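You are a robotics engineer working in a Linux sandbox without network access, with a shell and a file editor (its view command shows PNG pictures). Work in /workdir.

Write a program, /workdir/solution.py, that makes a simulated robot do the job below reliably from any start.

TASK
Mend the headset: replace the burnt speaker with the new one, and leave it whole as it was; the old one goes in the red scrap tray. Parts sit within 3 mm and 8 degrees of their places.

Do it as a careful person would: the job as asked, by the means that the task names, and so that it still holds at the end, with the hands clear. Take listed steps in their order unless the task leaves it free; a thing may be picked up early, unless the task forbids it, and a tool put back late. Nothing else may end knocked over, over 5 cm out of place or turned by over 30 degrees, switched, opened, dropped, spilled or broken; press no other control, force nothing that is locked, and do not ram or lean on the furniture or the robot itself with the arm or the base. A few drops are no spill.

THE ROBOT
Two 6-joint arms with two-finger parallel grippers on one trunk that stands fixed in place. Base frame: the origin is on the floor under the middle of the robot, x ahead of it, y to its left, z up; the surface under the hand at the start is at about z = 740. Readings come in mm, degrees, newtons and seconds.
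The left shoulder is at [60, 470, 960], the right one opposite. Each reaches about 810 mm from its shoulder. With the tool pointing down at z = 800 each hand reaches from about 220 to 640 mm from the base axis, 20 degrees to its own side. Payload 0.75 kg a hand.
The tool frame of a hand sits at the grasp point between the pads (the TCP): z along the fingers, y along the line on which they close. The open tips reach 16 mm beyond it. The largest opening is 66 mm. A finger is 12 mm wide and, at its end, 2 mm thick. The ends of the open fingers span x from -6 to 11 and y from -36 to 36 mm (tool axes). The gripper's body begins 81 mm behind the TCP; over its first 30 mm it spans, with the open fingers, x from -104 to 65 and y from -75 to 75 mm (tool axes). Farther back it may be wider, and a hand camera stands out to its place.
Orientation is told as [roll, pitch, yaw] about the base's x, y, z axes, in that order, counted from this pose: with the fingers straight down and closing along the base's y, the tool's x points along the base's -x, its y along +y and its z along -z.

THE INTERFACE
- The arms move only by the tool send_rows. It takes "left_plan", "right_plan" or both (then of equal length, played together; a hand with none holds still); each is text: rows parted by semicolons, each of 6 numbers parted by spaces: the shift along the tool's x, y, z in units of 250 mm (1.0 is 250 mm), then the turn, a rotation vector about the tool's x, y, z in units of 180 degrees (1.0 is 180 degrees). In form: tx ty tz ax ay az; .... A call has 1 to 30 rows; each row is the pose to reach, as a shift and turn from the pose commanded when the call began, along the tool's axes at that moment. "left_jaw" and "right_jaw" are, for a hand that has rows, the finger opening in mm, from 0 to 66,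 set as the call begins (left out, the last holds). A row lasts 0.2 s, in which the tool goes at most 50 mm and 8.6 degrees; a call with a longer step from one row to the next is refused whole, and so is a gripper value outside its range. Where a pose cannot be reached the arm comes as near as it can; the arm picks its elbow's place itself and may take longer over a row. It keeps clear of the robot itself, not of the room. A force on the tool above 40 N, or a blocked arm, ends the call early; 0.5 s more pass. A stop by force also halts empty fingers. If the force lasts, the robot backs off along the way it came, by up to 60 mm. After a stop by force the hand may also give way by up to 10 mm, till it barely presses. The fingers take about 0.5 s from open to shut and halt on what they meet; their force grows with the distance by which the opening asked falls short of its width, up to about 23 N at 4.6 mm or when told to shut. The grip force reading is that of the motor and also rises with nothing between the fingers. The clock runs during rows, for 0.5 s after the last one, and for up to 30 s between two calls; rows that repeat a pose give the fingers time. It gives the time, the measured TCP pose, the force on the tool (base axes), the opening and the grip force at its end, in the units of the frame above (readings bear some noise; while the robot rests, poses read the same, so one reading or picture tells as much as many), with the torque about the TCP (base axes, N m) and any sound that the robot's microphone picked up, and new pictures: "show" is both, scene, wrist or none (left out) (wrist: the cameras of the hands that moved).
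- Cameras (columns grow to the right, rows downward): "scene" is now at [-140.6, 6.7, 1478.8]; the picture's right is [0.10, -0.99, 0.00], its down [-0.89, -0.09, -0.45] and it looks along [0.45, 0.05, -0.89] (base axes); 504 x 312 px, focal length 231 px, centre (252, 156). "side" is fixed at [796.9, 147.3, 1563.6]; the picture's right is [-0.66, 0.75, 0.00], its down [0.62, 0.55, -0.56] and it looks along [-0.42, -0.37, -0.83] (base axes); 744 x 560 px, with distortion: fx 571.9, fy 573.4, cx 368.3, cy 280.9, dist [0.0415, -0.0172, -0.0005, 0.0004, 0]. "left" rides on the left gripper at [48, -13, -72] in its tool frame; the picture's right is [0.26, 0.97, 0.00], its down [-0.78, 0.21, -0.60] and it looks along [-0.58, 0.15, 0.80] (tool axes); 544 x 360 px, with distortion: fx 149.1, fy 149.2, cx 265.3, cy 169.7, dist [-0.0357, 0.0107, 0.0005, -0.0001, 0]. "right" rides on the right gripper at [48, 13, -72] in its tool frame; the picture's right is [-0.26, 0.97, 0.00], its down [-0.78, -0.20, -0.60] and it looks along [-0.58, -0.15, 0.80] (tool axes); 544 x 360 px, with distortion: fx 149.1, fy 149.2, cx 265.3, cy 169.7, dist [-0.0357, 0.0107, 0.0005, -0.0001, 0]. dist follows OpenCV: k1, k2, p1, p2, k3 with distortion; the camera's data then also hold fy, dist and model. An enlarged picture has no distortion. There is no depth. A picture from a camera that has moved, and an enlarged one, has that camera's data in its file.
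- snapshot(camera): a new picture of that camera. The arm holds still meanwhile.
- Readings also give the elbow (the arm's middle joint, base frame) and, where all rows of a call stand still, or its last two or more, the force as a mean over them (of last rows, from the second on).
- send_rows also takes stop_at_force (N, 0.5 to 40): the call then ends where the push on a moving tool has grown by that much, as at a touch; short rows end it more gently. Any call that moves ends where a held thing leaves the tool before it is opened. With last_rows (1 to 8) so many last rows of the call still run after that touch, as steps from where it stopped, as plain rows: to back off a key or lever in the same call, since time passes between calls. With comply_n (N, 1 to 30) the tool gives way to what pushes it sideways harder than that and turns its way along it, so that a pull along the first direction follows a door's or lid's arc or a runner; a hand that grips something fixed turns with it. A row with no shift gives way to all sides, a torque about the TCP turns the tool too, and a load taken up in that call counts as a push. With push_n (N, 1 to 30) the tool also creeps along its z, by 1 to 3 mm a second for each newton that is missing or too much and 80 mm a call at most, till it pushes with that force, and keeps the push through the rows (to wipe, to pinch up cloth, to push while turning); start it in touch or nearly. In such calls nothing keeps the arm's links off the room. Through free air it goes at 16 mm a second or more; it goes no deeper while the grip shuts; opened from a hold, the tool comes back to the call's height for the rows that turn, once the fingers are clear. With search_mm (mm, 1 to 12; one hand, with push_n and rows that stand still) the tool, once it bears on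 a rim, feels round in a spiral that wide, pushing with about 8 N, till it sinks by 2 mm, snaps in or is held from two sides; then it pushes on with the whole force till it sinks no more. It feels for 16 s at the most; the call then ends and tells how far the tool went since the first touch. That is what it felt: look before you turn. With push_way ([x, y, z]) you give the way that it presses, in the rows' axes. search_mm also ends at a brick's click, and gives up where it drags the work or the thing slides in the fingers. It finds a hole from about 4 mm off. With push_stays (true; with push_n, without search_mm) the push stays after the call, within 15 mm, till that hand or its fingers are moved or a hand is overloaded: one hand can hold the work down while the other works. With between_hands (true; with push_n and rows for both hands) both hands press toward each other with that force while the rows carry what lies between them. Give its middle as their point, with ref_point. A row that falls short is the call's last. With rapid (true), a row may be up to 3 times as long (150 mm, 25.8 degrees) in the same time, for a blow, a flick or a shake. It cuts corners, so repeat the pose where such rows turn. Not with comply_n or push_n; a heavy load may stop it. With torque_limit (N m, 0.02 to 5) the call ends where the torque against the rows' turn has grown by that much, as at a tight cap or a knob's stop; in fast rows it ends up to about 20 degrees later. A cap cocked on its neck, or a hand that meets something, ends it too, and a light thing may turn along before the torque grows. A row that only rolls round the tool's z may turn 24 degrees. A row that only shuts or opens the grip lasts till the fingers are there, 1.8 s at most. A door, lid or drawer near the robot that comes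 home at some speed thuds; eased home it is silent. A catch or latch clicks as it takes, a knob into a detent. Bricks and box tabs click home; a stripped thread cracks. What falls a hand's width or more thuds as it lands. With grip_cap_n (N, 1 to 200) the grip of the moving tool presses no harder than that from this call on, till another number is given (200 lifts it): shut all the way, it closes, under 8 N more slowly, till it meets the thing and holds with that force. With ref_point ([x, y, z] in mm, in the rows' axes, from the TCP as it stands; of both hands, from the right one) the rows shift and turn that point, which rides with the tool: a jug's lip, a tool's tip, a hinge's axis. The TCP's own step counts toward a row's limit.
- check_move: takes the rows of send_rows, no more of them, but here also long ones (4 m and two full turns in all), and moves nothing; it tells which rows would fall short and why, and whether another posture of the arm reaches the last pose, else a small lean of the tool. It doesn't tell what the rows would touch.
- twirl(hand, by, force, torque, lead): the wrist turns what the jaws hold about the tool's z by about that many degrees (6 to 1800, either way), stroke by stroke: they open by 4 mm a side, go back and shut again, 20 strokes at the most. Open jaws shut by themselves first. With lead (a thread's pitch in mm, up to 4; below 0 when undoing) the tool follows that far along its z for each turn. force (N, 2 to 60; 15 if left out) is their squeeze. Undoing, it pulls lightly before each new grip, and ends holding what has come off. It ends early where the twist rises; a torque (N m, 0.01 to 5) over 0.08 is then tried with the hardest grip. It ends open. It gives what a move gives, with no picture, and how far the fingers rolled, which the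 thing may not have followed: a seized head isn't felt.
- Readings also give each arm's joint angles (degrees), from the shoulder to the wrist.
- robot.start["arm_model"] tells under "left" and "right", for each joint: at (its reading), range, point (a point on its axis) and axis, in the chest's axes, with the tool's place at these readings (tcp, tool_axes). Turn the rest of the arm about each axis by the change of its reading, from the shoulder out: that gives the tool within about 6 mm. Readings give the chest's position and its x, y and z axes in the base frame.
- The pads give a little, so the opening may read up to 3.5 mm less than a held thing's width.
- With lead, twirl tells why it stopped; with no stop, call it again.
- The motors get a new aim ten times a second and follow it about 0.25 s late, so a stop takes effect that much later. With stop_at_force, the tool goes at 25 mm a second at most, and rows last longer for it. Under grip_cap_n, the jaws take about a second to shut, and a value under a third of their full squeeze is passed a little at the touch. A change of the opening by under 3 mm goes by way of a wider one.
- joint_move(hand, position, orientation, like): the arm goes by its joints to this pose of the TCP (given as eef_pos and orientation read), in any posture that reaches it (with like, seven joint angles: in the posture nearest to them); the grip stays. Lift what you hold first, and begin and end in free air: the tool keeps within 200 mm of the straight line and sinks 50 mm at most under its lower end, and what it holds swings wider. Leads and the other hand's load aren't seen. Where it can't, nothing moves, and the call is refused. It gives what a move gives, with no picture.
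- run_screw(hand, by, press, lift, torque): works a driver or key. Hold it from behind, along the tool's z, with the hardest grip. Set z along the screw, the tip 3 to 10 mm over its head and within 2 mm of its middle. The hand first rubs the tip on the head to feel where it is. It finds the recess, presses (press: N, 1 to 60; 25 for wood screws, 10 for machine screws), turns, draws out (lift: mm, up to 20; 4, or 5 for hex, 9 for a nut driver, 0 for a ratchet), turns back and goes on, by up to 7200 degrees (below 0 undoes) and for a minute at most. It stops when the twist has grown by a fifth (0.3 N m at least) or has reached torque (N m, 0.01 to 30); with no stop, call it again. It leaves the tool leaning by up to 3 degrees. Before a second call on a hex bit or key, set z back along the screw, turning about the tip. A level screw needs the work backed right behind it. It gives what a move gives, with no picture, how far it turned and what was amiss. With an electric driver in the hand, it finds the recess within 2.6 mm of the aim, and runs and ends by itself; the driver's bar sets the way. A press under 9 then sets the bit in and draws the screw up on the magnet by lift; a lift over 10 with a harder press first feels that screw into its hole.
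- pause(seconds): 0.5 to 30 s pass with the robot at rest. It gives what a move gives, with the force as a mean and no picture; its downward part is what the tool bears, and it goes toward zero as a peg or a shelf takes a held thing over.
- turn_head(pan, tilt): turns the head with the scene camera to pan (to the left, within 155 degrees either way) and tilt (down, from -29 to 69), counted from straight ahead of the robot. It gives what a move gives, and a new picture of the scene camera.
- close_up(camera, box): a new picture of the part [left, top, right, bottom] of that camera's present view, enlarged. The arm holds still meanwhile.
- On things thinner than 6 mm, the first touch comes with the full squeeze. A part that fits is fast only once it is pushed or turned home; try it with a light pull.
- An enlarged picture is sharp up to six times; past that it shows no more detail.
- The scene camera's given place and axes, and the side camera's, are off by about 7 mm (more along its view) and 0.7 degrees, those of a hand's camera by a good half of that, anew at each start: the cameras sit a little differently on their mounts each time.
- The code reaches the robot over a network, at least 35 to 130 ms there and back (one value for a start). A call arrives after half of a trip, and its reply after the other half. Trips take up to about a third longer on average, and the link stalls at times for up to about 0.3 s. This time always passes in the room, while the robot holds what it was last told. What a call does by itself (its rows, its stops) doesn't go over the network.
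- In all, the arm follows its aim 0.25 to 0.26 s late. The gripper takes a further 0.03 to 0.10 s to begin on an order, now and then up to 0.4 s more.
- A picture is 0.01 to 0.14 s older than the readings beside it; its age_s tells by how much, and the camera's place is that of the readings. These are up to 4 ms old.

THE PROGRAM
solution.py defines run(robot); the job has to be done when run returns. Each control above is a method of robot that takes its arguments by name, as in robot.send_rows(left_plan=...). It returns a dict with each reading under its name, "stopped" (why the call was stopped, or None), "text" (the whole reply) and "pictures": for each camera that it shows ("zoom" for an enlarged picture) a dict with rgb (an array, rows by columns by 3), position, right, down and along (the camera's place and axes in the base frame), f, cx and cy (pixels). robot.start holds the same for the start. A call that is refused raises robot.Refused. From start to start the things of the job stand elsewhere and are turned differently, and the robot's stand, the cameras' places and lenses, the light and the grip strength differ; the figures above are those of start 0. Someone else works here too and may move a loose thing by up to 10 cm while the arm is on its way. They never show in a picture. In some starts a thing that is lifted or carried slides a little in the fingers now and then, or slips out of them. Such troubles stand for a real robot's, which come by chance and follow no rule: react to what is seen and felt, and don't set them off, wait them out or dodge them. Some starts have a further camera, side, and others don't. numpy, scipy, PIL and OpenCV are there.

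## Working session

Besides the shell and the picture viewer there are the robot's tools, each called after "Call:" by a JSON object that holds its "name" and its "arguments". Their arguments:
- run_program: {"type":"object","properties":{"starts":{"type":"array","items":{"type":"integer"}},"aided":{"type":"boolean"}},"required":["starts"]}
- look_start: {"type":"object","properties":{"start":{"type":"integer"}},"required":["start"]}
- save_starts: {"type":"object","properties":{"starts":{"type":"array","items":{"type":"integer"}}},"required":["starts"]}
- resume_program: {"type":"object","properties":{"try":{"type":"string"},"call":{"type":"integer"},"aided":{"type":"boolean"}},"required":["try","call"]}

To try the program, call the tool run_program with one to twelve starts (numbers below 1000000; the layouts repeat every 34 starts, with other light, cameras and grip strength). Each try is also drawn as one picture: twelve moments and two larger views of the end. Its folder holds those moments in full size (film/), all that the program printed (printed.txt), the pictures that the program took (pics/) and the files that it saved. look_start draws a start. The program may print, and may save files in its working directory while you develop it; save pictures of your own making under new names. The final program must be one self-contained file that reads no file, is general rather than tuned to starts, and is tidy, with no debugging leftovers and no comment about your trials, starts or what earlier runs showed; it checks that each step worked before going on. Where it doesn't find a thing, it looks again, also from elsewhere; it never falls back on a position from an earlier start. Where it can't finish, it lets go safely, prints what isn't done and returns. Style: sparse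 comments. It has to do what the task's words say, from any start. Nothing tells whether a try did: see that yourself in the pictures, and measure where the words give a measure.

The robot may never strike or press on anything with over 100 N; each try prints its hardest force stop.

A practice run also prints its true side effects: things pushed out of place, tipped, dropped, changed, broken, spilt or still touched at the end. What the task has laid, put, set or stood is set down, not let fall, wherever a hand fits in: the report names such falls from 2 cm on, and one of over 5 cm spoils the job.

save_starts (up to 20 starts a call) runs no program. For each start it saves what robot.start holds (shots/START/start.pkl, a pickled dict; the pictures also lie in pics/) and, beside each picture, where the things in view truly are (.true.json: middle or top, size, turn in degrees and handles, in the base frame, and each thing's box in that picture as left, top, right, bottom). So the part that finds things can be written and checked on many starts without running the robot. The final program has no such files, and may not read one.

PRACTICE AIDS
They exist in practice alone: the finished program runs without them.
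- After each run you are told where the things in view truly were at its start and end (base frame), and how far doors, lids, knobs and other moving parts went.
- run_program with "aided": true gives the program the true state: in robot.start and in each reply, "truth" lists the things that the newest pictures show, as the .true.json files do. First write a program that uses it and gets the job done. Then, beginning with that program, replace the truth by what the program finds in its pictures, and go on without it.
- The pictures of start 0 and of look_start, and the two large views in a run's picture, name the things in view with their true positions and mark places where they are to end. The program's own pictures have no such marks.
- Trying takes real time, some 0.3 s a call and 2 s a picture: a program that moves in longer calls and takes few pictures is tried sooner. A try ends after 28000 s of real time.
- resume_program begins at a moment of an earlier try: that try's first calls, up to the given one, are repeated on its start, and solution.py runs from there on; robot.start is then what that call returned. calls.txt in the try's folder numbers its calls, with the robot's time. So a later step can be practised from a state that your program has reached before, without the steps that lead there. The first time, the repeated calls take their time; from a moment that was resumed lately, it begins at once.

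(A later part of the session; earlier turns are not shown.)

Call:
{"name": "run_program", "arguments": {"starts": [1031,283,272,306,274,277,280,287,290,293,296,302], "aided": true}}

```text
start 1031: the program ran to its end; ended at 1046 s after 1143 calls; force stops 0; side effects: none; picture: runs/058_start1031/film.png
truly, at the start (base frame, mm): new speaker middle [321.0, -246.0, 758.0], turned -162.0 degrees; red dust screen middle [423.0, -30.0, 777.0], turned -90.0 degrees; black ear pad middle [423.0, -30.0, 780.0], turned -90.0 degrees; scrap top [389.0, -359.0, 753.0], turned -14.0 degrees; red scrap tray middle [389.0, -360.0, 758.0], turned -14.0 degrees; blue project board middle [452.0, -48.0, 765.0], turned -90.0 degrees; black headset middle [482.0, -99.0, 772.0], turned -90.0 degrees; green t-shirt middle [619.0, -522.0, 773.0]; yellow basket middle [632.0, -516.0, 770.0], turned -90.0 degrees
truly, at the end (base frame, mm): new speaker middle [424.0, -29.0, 770.0], turned 174.0 degrees; blue speaker plate middle [424.0, -29.0, 775.0], turned -91.0 degrees; white pin middle [448.0, -6.0, 772.0], turned -79.0 degrees; white pin middle [401.0, -5.0, 772.0], turned -81.0 degrees; white pin middle [401.0, -51.0, 772.0], turned -107.0 degrees; red dust screen middle [424.0, -29.0, 779.0], turned -93.0 degrees; black ear pad middle [424.0, -28.0, 782.0], turned -94.0 degrees; burnt speaker middle [394.0, -361.0, 760.0], turned -85.0 degrees; scrap top [387.0, -364.0, 752.0], turned -13.0 degrees; red scrap tray middle [387.0, -364.0, 757.0], turned -13.0 degrees; blue t-shirt middle [619.0, 414.0, 773.0]; green t-shirt middle [619.0, -522.0, 773.0]; black headset middle [482.0, -99.0, 774.0], turned -91.0 degrees; cream basket middle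 [632.0, 420.0, 770.0], turned -90.0 degrees; yellow basket middle [632.0, -516.0, 770.0], turned -90.0 degrees

start 283: the program ran to its end; ended at 1035 s after 1031 calls; force stops 0; side effects: none; picture: runs/058_start283/film.png
truly, at the start (base frame, mm): new speaker middle [321.0, -246.0, 758.0], turned -162.0 degrees; red dust screen middle [423.0, -30.0, 777.0], turned -90.0 degrees; black ear pad middle [423.0, -30.0, 780.0], turned -90.0 degrees; scrap top [389.0, -359.0, 753.0], turned -14.0 degrees; red scrap tray middle [389.0, -360.0, 758.0], turned -14.0 degrees; black headset middle [482.0, -99.0, 772.0], turned -90.0 degrees; blue project board middle [452.0, -48.0, 765.0], turned -90.0 degrees; green t-shirt middle [619.0, -522.0, 773.0]; yellow basket middle [632.0, -516.0, 770.0], turned -90.0 degrees
truly, at the end (base frame, mm): new speaker middle [424.0, -28.0, 770.0], turned -168.0 degrees; blue speaker plate middle [428.0, -28.0, 783.0], turned -92.0 degrees; white pin middle [557.0, 107.0, 762.0], turned -31.0 degrees; white pin middle [557.0, 147.0, 762.0], turned -95.0 degrees; red dust screen middle [508.0, -93.0, 755.0], turned -85.0 degrees; black ear pad middle [504.0, -257.0, 764.0], turned -87.0 degrees; burnt speaker middle [396.0, -361.0, 760.0], turned -86.0 degrees; scrap top [389.0, -362.0, 753.0], turned -13.0 degrees; red scrap tray middle [389.0, -363.0, 758.0], turned -13.0 degrees; blue t-shirt middle [619.0, 414.0, 773.0]; cream basket middle [632.0, 420.0, 770.0], turned -90.0 degrees; green t-shirt middle [619.0, -522.0, 773.0]; yellow basket middle [632.0, -516.0, 770.0], turned -90.0 degrees; black headset middle [482.0, -99.0, 774.0], turned -91.0 degrees
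Stopped the plate is nowhere to be seen

start 272: the program ran to its end; ended at 562 s after 587 calls; force stops 0; side effects: none; picture: runs/058_start272/film.png
truly, at the start (base frame, mm): new speaker middle [298.0, -28.0, 753.0], turned -30.0 degrees; red dust screen middle [423.0, -80.0, 777.0], turned -90.0 degrees; black ear pad middle [423.0, -80.0, 780.0], turned -90.0 degrees; scrap top [477.0, -321.0, 755.0], turned -6.0 degrees; red scrap tray middle [477.0, -321.0, 760.0], turned -6.0 degrees; black headset middle [482.0, -149.0, 772.0], turned -90.0 degrees; blue project board middle [452.0, -98.0, 765.0], turned -90.0 degrees; green t-shirt middle [619.0, -572.0, 773.0]; yellow basket middle [632.0, -566.0, 770.0], turned -90.0 degrees
truly, at the end (base frame, mm): new speaker middle [296.0, -28.0, 752.0], turned -29.0 degrees; blue speaker plate middle [426.0, -77.0, 777.0], turned -95.0 degrees; white pin middle [431.0, 62.0, 755.0], turned -138.0 degrees; white pin middle [557.0, -23.0, 762.0], turned -107.0 degrees; red dust screen middle [503.0, -146.0, 755.0], turned -92.0 degrees; black ear pad middle [362.0, 36.0, 764.0], turned -91.0 degrees; scrap top [477.0, -321.0, 755.0], turned -6.0 degrees; red scrap tray middle [477.0, -321.0, 760.0], turned -6.0 degrees; blue t-shirt middle [619.0, 364.0, 773.0]; black headset middle [482.0, -149.0, 774.0], turned -92.0 degrees; cream basket middle [632.0, 370.0, 770.0], turned -90.0 degrees; green t-shirt middle [619.0, -572.0, 773.0]; yellow basket middle [632.0, -566.0, 770.0], turned -90.0 degrees; blue project board middle [452.0, -98.0, 765.0], turned -90.0 degrees
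Stopped no hand gets at the pin

start 306: the program ran to its end; ended at 823 s after 796 calls; force stops 0; side effects: hp gasket is still touched; picture: runs/058_start306/film.png
truly, at the start (base frame, mm): new speaker middle [298.0, -28.0, 753.0], turned -30.0 degrees; red dust screen middle [423.0, -80.0, 777.0], turned -90.0 degrees; black ear pad middle [423.0, -80.0, 780.0], turned -90.0 degrees; scrap top [477.0, -321.0, 755.0], turned -6.0 degrees; red scrap tray middle [477.0, -321.0, 760.0], turned -6.0 degrees; black headset middle [482.0, -149.0, 772.0], turned -90.0 degrees; blue project board middle [452.0, -98.0, 765.0], turned -90.0 degrees; green t-shirt middle [619.0, -572.0, 773.0]; yellow basket middle [632.0, -566.0, 770.0], turned -90.0 degrees; headset leaflet middle [744.0, -74.0, 873.0], turned -85.0 degrees
truly, at the end (base frame, mm): new speaker middle [296.0, -28.0, 752.0], turned -29.0 degrees; orange gasket middle [288.0, -441.0, 936.0], turned -134.0 degrees; blue speaker plate middle [361.0, -349.0, 757.0], turned -94.0 degrees; white pin middle [557.0, 57.0, 762.0], turned -105.0 degrees; white pin middle [557.0, 97.0, 762.0], turned -82.0 degrees; red dust screen middle [503.0, -146.0, 755.0], turned -90.0 degrees; black ear pad middle [364.0, 33.0, 764.0], turned -89.0 degrees; burnt speaker middle [425.0, -78.0, 771.0], turned -92.0 degrees; scrap top [477.0, -321.0, 755.0], turned -6.0 degrees; red scrap tray middle [477.0, -321.0, 760.0], turned -6.0 degrees; black headset middle [482.0, -149.0, 774.0], turned -92.0 degrees; blue t-shirt middle [619.0, 364.0, 773.0]; cream basket middle [632.0, 370.0, 770.0], turned -90.0 degrees; green t-shirt middle [619.0, -572.0, 773.0]; yellow basket middle [632.0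, -566.0, 770.0], turned -90.0 degrees; blue project board middle [452.0, -98.0, 765.0], turned -90.0 degrees
Stopped the gasket is nowhere to be seen

start 274: the program ran to its end; ended at 1431 s after 1514 calls; force stops 1, the hardest at 40 N; side effects: none; picture: runs/058_start274/film.png
truly, at the start (base frame, mm): new speaker middle [324.0, -85.0, 758.0], turned -99.0 degrees; red dust screen middle [423.0, 20.0, 777.0], turned -90.0 degrees; black ear pad middle [423.0, 20.0, 780.0], turned -90.0 degrees; scrap top [312.0, -232.0, 755.0], turned -158.0 degrees; red scrap tray middle [312.0, -232.0, 760.0], turned -158.0 degrees; black headset middle [482.0, -49.0, 772.0], turned -90.0 degrees; blue project board middle [452.0, 2.0, 765.0], turned -90.0 degrees
truly, at the end (base frame, mm): new speaker middle [423.0, 22.0, 770.0], turned -96.0 degrees; blue speaker plate middle [423.0, 22.0, 775.0], turned -91.0 degrees; white pin middle [446.0, -2.0, 771.0], turned -78.0 degrees; white pin middle [447.0, 45.0, 772.0], turned -113.0 degrees; red dust screen middle [423.0, 22.0, 779.0], turned -87.0 degrees; black ear pad middle [423.0, 22.0, 782.0], turned -96.0 degrees; burnt speaker middle [312.0, -230.0, 762.0], turned -44.0 degrees; scrap top [312.0, -232.0, 755.0], turned -158.0 degrees; red scrap tray middle [312.0, -232.0, 760.0], turned -158.0 degrees; green t-shirt middle [619.0, -472.0, 773.0]; blue t-shirt middle [619.0, 464.0, 773.0]; yellow basket middle [632.0, -466.0, 770.0], turned -90.0 degrees; cream basket middle [632.0, 470.0, 770.0], turned -90.0 degrees; black headset middle [481.0, -49.0, 774.0], turned -91.0 degrees

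start 277: the program ran to its end; ended at 1062 s after 1170 calls; force stops 0; side effects: none; picture: runs/058_start277/film.png
truly, at the start (base frame, mm): new speaker middle [393.0, -310.0, 749.0], turned 56.0 degrees; red dust screen middle [423.0, 20.0, 777.0], turned -90.0 degrees; black ear pad middle [423.0, 20.0, 780.0], turned -90.0 degrees; scrap top [487.0, -238.0, 755.0], turned -90.0 degrees; blue project board middle [452.0, 2.0, 765.0], turned -90.0 degrees; red scrap tray middle [487.0, -238.0, 760.0], turned -90.0 degrees; black headset middle [482.0, -49.0, 772.0], turned -90.0 degrees; green t-shirt middle [619.0, -472.0, 773.0]; yellow basket middle [632.0, -466.0, 770.0], turned -90.0 degrees; headset leaflet middle [734.0, -16.0, 873.0], turned -92.0 degrees
truly, at the end (base frame, mm): new speaker middle [424.0, 21.0, 770.0], turned 25.0 degrees; blue speaker plate middle [424.0, 21.0, 775.0], turned -91.0 degrees; white pin middle [447.0, -3.0, 771.0], turned -79.0 degrees; white pin middle [448.0, 44.0, 772.0], turned -88.0 degrees; white pin middle [401.0, 45.0, 771.0], turned -128.0 degrees; red dust screen middle [424.0, 21.0, 779.0], turned -93.0 degrees; black ear pad middle [424.0, 21.0, 782.0], turned -93.0 degrees; burnt speaker middle [486.0, -239.0, 762.0], turned -88.0 degrees; scrap top [487.0, -238.0, 755.0], turned -90.0 degrees; red scrap tray middle [487.0, -238.0, 760.0], turned -90.0 degrees; blue t-shirt middle [619.0, 464.0, 773.0]; green t-shirt middle [619.0, -472.0, 773.0]; cream basket middle [632.0, 470.0, 770.0], turned -90.0 degrees; yellow basket middle [632.0, -466.0, 770.0], turned -90.0 degrees; black headset middle [482.0, -49.0, 774.0], turned -91.0 degrees

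start 280: the program ran to its end; ended at 931 s after 916 calls; force stops 0; side effects: none; picture: runs/058_start280/film.png
truly, at the start (base frame, mm): new speaker middle [289.0, -124.0, 758.0], turned 32.0 degrees; red dust screen middle [373.0, -30.0, 777.0], turned -90.0 degrees; black ear pad middle [373.0, -30.0, 780.0], turned -90.0 degrees; scrap top [437.0, -288.0, 755.0], turned -90.0 degrees; red scrap tray middle [437.0, -288.0, 760.0], turned -90.0 degrees; black headset middle [432.0, -99.0, 772.0], turned -90.0 degrees; blue project board middle [402.0, -48.0, 765.0], turned -90.0 degrees; green t-shirt middle [569.0, -522.0, 773.0]; yellow basket middle [582.0, -516.0, 770.0], turned -90.0 degrees
truly, at the end (base frame, mm): new speaker middle [375.0, -29.0, 770.0], turned 31.0 degrees; blue speaker plate middle [376.0, -31.0, 782.0], turned -92.0 degrees; white pin middle [507.0, 67.0, 762.0], turned -81.0 degrees; white pin middle [507.0, 147.0, 762.0], turned -28.0 degrees; white pin middle [507.0, 107.0, 762.0], turned -36.0 degrees; red dust screen middle [451.0, -97.0, 755.0], turned -90.0 degrees; black ear pad middle [316.0, -266.0, 764.0], turned -83.0 degrees; burnt speaker middle [434.0, -291.0, 762.0], turned -88.0 degrees; scrap top [437.0, -288.0, 755.0], turned -90.0 degrees; red scrap tray middle [437.0, -288.0, 760.0], turned -90.0 degrees; blue t-shirt middle [569.0, 414.0, 773.0]; green t-shirt middle [569.0, -522.0, 773.0]; cream basket middle [582.0, 420.0, 770.0], turned -90.0 degrees; yellow basket middle [582.0, -516.0, 770.0], turned -90.0 degrees; black headset middle [432.0, -99.0, 773.0], turned -91.0 degrees
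Stopped the plate is nowhere to be seen

start 287: the program ran to its end; ended at 821 s after 821 calls; force stops 0; side effects: none; picture: runs/058_start287/film.png
truly, at the start (base frame, mm): new speaker middle [336.0, -261.0, 758.0], turned -86.0 degrees; red dust screen middle [423.0, 20.0, 777.0], turned -90.0 degrees; black ear pad middle [423.0, 20.0, 780.0], turned -90.0 degrees; scrap top [430.0, -265.0, 755.0], turned -77.0 degrees; blue project board middle [452.0, 2.0, 765.0], turned -90.0 degrees; black headset middle [482.0, -49.0, 772.0], turned -90.0 degrees; red scrap tray middle [430.0, -265.0, 760.0], turned -77.0 degrees
truly, at the end (base frame, mm): new speaker middle [425.0, 21.0, 770.0], turned -127.0 degrees; blue speaker plate middle [423.0, 19.0, 782.0], turned -92.0 degrees; white pin middle [557.0, 197.0, 762.0], turned -84.0 degrees; white pin middle [557.0, 117.0, 762.0], turned -26.0 degrees; white pin middle [557.0, 156.0, 762.0], turned -122.0 degrees; red dust screen middle [461.0, 122.0, 755.0], turned -90.0 degrees; black ear pad middle [364.0, 122.0, 764.0], turned -93.0 degrees; burnt speaker middle [431.0, -263.0, 762.0], turned -81.0 degrees; scrap top [430.0, -265.0, 755.0], turned -77.0 degrees; red scrap tray middle [430.0, -265.0, 760.0], turned -77.0 degrees; green t-shirt middle [619.0, -472.0, 773.0]; blue t-shirt middle [619.0, 464.0, 773.0]; yellow basket middle [632.0, -466.0, 770.0], turned -90.0 degrees; cream basket middle [632.0, 470.0, 770.0], turned -90.0 degrees; black headset middle [482.0, -49.0, 774.0], turned -91.0 degrees
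Stopped the plate is nowhere to be seen

start 290: the program ran to its end; ended at 999 s after 1117 calls; force stops 0; side effects: none; picture: runs/058_start290/film.png
truly, at the start (base frame, mm): new speaker middle [310.0, -264.0, 758.0], turned 178.0 degrees; blue speaker plate middle [323.0, 20.0, 773.0], turned -90.0 degrees; red dust screen middle [323.0, 20.0, 777.0], turned -90.0 degrees; black ear pad middle [323.0, 20.0, 780.0], turned -90.0 degrees; scrap top [387.0, -238.0, 755.0], turned -90.0 degrees; red scrap tray middle [387.0, -238.0, 760.0], turned -90.0 degrees; blue project board middle [352.0, 2.0, 765.0], turned -90.0 degrees; black headset middle [382.0, -49.0, 772.0], turned -90.0 degrees; green t-shirt middle [519.0, -472.0, 773.0]; yellow basket middle [532.0, -466.0, 770.0], turned -90.0 degrees; headset leaflet middle [684.0, -1.0, 873.0], turned -101.0 degrees
truly, at the end (base frame, mm): new speaker middle [323.0, 21.0, 770.0], turned 178.0 degrees; blue speaker plate middle [324.0, 21.0, 775.0], turned -91.0 degrees; white pin middle [347.0, -2.0, 772.0], turned -80.0 degrees; white pin middle [348.0, 44.0, 772.0], turned -104.0 degrees; white pin middle [300.0, -2.0, 770.0], turned -104.0 degrees; red dust screen middle [324.0, 21.0, 779.0], turned -90.0 degrees; black ear pad middle [324.0, 21.0, 782.0], turned -90.0 degrees; burnt speaker middle [386.0, -239.0, 762.0], turned -90.0 degrees; scrap top [387.0, -238.0, 755.0], turned -90.0 degrees; red scrap tray middle [387.0, -238.0, 760.0], turned -90.0 degrees; green t-shirt middle [519.0, -472.0, 773.0]; blue t-shirt middle [519.0, 464.0, 773.0]; yellow basket middle [532.0, -466.0, 770.0], turned -90.0 degrees; cream basket middle [532.0, 470.0, 770.0],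 turned -90.0 degrees; black headset middle [382.0, -49.0, 774.0], turned -91.0 degrees

start 293: the program ran to its end; ended at 821 s after 847 calls; force stops 0; side effects: none; picture: runs/058_start293/film.png
truly, at the start (base frame, mm): new speaker middle [472.0, -239.0, 758.0], turned 135.0 degrees; blue speaker plate middle [423.0, 20.0, 773.0], turned -90.0 degrees; red dust screen middle [423.0, 20.0, 777.0], turned -90.0 degrees; black ear pad middle [423.0, 20.0, 780.0], turned -90.0 degrees; scrap top [320.0, -104.0, 755.0], turned 89.0 degrees; red scrap tray middle [320.0, -104.0, 760.0], turned 89.0 degrees; black headset middle [482.0, -49.0, 772.0], turned -90.0 degrees; blue project board middle [452.0, 2.0, 765.0], turned -90.0 degrees; green t-shirt middle [619.0, -472.0, 773.0]
truly, at the end (base frame, mm): new speaker middle [424.0, 22.0, 770.0], turned -165.0 degrees; orange gasket middle [424.0, 22.0, 776.0], turned -89.0 degrees; blue speaker plate middle [441.0, 111.0, 773.0], turned -92.0 degrees; white pin middle [557.0, 157.0, 762.0], turned -84.0 degrees; white pin middle [557.0, 117.0, 762.0], turned -19.0 degrees; white pin middle [557.0, 197.0, 762.0], turned -26.0 degrees; red dust screen middle [461.0, 122.0, 755.0], turned -91.0 degrees; black ear pad middle [363.0, 123.0, 764.0], turned -89.0 degrees; burnt speaker middle [322.0, -101.0, 762.0], turned -91.0 degrees; scrap top [320.0, -104.0, 755.0], turned 89.0 degrees; blue t-shirt middle [619.0, 464.0, 773.0]; green t-shirt middle [619.0, -472.0, 773.0]; red scrap tray middle [320.0, -104.0, 760.0], turned 89.0 degrees; cream basket middle [632.0, 470.0, 770.0], turned -90.0 degrees; yellow basket middle [632.0, -466.0, 770.0], turned -90.0 degrees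; black headset middle [482.0, -49.0, 773.0], turned -91.0 degrees
Stopped the plate is nowhere to be seen

start 296: the program ran to its end; ended at 1124 s after 1243 calls; force stops 0; side effects: none; picture: runs/058_start296/film.png
truly, at the start (base frame, mm): new speaker middle [278.0, 53.0, 758.0], turned -19.0 degrees; red dust screen middle [373.0, 20.0, 777.0], turned -90.0 degrees; black ear pad middle [373.0, 20.0, 780.0], turned -90.0 degrees; scrap top [316.0, -304.0, 754.0], turned 82.0 degrees; black headset middle [432.0, -49.0, 772.0], turned -90.0 degrees; red scrap tray middle [316.0, -305.0, 759.0], turned 82.0 degrees; blue project board middle [402.0, 2.0, 765.0], turned -90.0 degrees; headset leaflet middle [687.0, -55.0, 873.0], turned -97.0 degrees
truly, at the end (base frame, mm): new speaker middle [374.0, 21.0, 770.0], turned -21.0 degrees; blue speaker plate middle [374.0, 21.0, 775.0], turned -91.0 degrees; white pin middle [397.0, -2.0, 772.0], turned -92.0 degrees; white pin middle [398.0, 44.0, 772.0], turned -91.0 degrees; white pin middle [350.0, -1.0, 772.0], turned -101.0 degrees; red dust screen middle [374.0, 21.0, 779.0], turned -84.0 degrees; black ear pad middle [374.0, 21.0, 782.0], turned -100.0 degrees; burnt speaker middle [319.0, -306.0, 761.0], turned -72.0 degrees; scrap top [313.0, -311.0, 753.0], turned 83.0 degrees; red scrap tray middle [313.0, -312.0, 758.0], turned 83.0 degrees; blue t-shirt middle [569.0, 464.0, 773.0]; green t-shirt middle [569.0, -472.0, 773.0]; cream basket middle [582.0, 470.0, 770.0], turned -90.0 degrees; yellow basket middle [582.0, -466.0, 770.0], turned -90.0 degrees; black headset middle [432.0, -49.0, 774.0], turned -91.0 degrees

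start 302: the program ran to its end; ended at 577 s after 370 calls; force stops 0; side effects: none; picture: runs/058_start302/film.png
truly, at the start (base frame, mm): new speaker middle [440.0, 108.0, 758.0], turned 36.0 degrees; red dust screen middle [423.0, 20.0, 777.0], turned -90.0 degrees; black ear pad middle [423.0, 20.0, 780.0], turned -90.0 degrees; scrap top [359.0, -227.0, 755.0], turned -110.0 degrees; red scrap tray middle [359.0, -227.0, 760.0], turned -110.0 degrees; black headset middle [482.0, -49.0, 772.0], turned -90.0 degrees; blue project board middle [452.0, 2.0, 765.0], turned -90.0 degrees; green t-shirt middle [619.0, -472.0, 773.0]
truly, at the end (base frame, mm): new speaker middle [440.0, 107.0, 758.0], turned 36.0 degrees; orange gasket middle [423.0, 21.0, 776.0], turned -90.0 degrees; blue speaker plate middle [423.0, 21.0, 775.0], turned -90.0 degrees; white pin middle [485.0, 32.0, 755.0], turned 95.0 degrees; white pin middle [400.0, -2.0, 771.0], turned -90.0 degrees; red dust screen middle [464.0, 120.0, 763.0], turned -43.0 degrees; black ear pad middle [362.0, 123.0, 764.0], turned -92.0 degrees; burnt speaker middle [423.0, 21.0, 770.0], turned -90.0 degrees; scrap top [359.0, -227.0, 755.0], turned -110.0 degrees; red scrap tray middle [359.0, -227.0, 760.0], turned -110.0 degrees; blue t-shirt middle [619.0, 464.0, 773.0]; green t-shirt middle [619.0, -472.0, 773.0]; cream basket middle [632.0, 470.0, 770.0], turned -90.0 degrees; yellow basket middle [632.0, -466.0, 770.0], turned -90.0 degrees; black headset middle [482.0, -49.0, 773.0], turned -90.0 degrees
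Stopped no hand gets at the pin
```

```bash
cd /workdir && cp bak/solution_056.py solution.py; python3 ev.py 058 | sed -E 's/(nogive|press|again|eased):[0-9]+ ?//g; s/[a-z]+@[0-9]+\**\(\) ?//g' | cut -c1-620
```

```text
## start272 pad@18*(INJ:62 SLIP:68) screen@76*(INJ:102) pin@211*(Lost:268 Lost:322) pin@507*(Trou:509 locate:517 Lost:611 locate:615 Lost:669 locate:673 Lost:708 locate:711 Lost:778 locate:781 ..)
## start274 screen@74*(INJ:118) pin@433*(Lost:483) plate@579(INJ:607 Lost:609 locate:613) new@772(INJ:812 SLIP:813 Lost:815 locate:820) gasket@886(unseated:967) gasket@968(SLIP:1011 Lost:1013 locate:1018) plate@1113(INJ:1153 Lost:1156 locate:1161) pin@1398*(FORCE:1455 SLIP:1457 Lost:1459 locate:1476 right:1500 swing:1553 Lost:1676 locate:1680 right:1700 topple:1701 Lost:1741 locate:1746 right:1773 ..) screen@2211***(INJ:2243 Lost:2245 locate:2250) 
## start277 screen@78*(INJ:109 Lost:111 locate:115) pin@460*(Lost:510) gasket@664(INJ:692 Lost:694 locate:698) burnt@746(locate:811) gasket@956(INJ:979 Lost:981 locate:985) pin@1347*(INJ:1427 ) screen@1575*(INJ:1606 Lost:1609 locate:1614) 
## start280 pin@406*(Lost:457) pin@561*(Lost:610 Lost:674) plate@809(INJ:843 Lost:847 locate:851) gasket@902(INJ:923 Lost:925 locate:929) burnt@977(INJ:1000 Lost:1002 locate:1006) new@1057(INJ:1082 Lost:1084 locate:1088) gasket@1158(INJ:1195 Lost:1198 locate:1203) plate@1279(INJ:1304 Lost:1306 locate:1310 Trou:1404)
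## start283 pad@11***(INJ:50 Lost:52 locate:56) screen@124*(INJ:168 Lost:174 locate:178) pin@553*(Lost:600 Lost:665) plate@766(INJ:791) gasket@818(INJ:853 Lost:861 locate:865 Lost:912 locate:916 Lost:955 locate:959 Lost:1006 locate:1010) burnt@1060(INJ:1086 locate:1091) new@1147(Lost:1158 locate:1161 INJ:1214 Lost:1217 locate:1222) gasket@1295(unseated:1374) plate@1449(INJ:1484 Lost:1487 locate:1492 Trou:1571)
## start287 pad@30*(INJ:79 Lost:81 locate:85) screen@138*(INJ:181) pin@430*(INJ:484 Lost:486 locate:490) pin@613*(Lost:664) plate@754(INJ:775) gasket@802(INJ:832 Lost:834 locate:838) burnt@884(INJ:909 Lost:911 locate:915) plate@1177(INJ:1203 Lost:1205 locate:1209 Trou:1277)
## start290 screen@98*(INJ:131 Lost:133 locate:137) plate@621(INJ:646 Lost:648 locate:652 SLIP:682 Lost:684 locate:688) burnt@791(INJ:814 Lost:816 locate:820) plate@1015(INJ:1041 Lost:1043 locate:1047) pad@1548*(INJ:1588 Lost:1591 locate:1596 )
## start293 pad@11*(Lost:56 locate:60) screen@116*(INJ:152 Lost:154 locate:158) pin@409*(Lost:471) pin@574*(Lost:636) plate@741(INJ:771 Lost:773 locate:777) gasket@834(INJ:861 Lost:863 locate:867) burnt@917(INJ:954 Lost:960 locate:964) gasket@1101(INJ:1124) plate@1169(INJ:1194 Lost:1196 locate:1200 Trou:1269)
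## start296 screen@71*(INJ:102 Lost:104 locate:108) pin@154*(INJ:208 Lost:210 locate:214 Lost:286 locate:289) pin@581*(Lost:631) gasket@779(INJ:814) burnt@826(Lost:894 locate:897) new@959(INJ:984 Lost:986 locate:990) gasket@1058(INJ:1079 Lost:1081 locate:1085) plate@1153(INJ:1181 Lost:1183 locate:1187) screen@1661***(INJ:1699 Lost:1702 locate:1707) pad@1786***(INJ:1832 SLIP:1833 Lost:1835 locate:1839 )
## start302 pad@36*(INJ:83 Lost:89 locate:93) screen@141*(INJ:175 Lost:177 locate:181) pin@231*(Lost:282) pin@391*(INJ:443 Lost:445 locate:449 right:495 Trou:498 locate:502 right:522 Trou:525 locate:529 right:549 Trou:552 locate:556 right:572 ..)
## start306 pin@128*(INJ:179 Lost:181 locate:185 locate:317 right:349 right:420 swing:458 ) pin@588*(Lost:646) pin@839*(Lost:903 ) plate@1037(INJ:1065 Lost:1067 locate:1071) gasket@1119(INJ:1156 Lost:1165 locate:1169 Trou:1252)
## start1031 pin@445*(Lost:496) plate@604(INJ:639 SLIP:645) burnt@700(INJ:721) gasket@859(INJ:898 Lost:901 locate:906) plate@1001(INJ:1023 Lost:1025 locate:1029) pad@1625***(INJ:1651 Lost:1653 locate:1657 )
```

```bash
cd /workdir && ls && wc -l src/*.py && cmp solution.py bak/solution_056.py && echo same; ls runs | tail -30
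```

```text
__pycache__
acc.py
an20.py
an21.py
bak
bias.pkl
bias.py
bias2.py
blk.py
cal.py
dev.py
devrun.py
e1.py
e2.py
e3.py
e45.py
e46.py
e47.py
ed.py
ev.py
ev.sh
ev_held.py
exp_pad.py
exp_pop.py
g1.py
g2.py
gk.py
held.pkl
held_v0.npy
inj_all.py
inj_pins.py
ins.py
jump.npy
jump.py
jump2.py
jump3.py
jump4.py
lg.sh
lk.py
ls.sh
lsv.py
mk_held.py
mont.py
mounts008.pkl
mv.py
mv2.py
mv3.py
mv4.py
old
ov.py
ov2.py
p1.py
p2.py
pics
pj.py
pj2.py
plot.py
pulls.py
q1.py
relook.py
resid.py
ring.pkl
ring.py
ring2.py
rp.py
runs
sh2.py
shots
show.py
showlook.py
shp.py
snd.py
snd2.py
snd3.py
solution.py
src
start0
stub.py
t1.py
t10.py
t11.py
t12.py
t2.py
t3.py
t3b.py
t4.py
t5.py
t6.py
t7.py
t8.py
t9.py
t_beam.py
t_ci.py
t_ci2.py
t_held.py
t_held2.py
t_held3.py
t_held4.py
t_held5.py
t_hs.py
t_pl.py
t_pl2.py
t_plan.py
t_scr.py
tl.py
tools_list.py
tplan.py
unseen.py
  259 src/a_base.py
  125 src/b_board.py
  292 src/c_hand.py
  205 src/d_parts.py
  127 src/e_plan.py
  954 src/f_job.py
 1962 total
same
055_start254
055_start255
055_start261
055_start264
055_start269
055_start270
056_start1020
056_start1021
056_start1024
056_start1026
056_start1027
056_start1029
056_start1031
056_start1033
056_start1034
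056_start1038
056_start1039
056_start1041
058_start1031
058_start272
058_start274
058_start277
058_start280
058_start283
058_start287
058_start290
058_start293
058_start296
058_start302
058_start306
```

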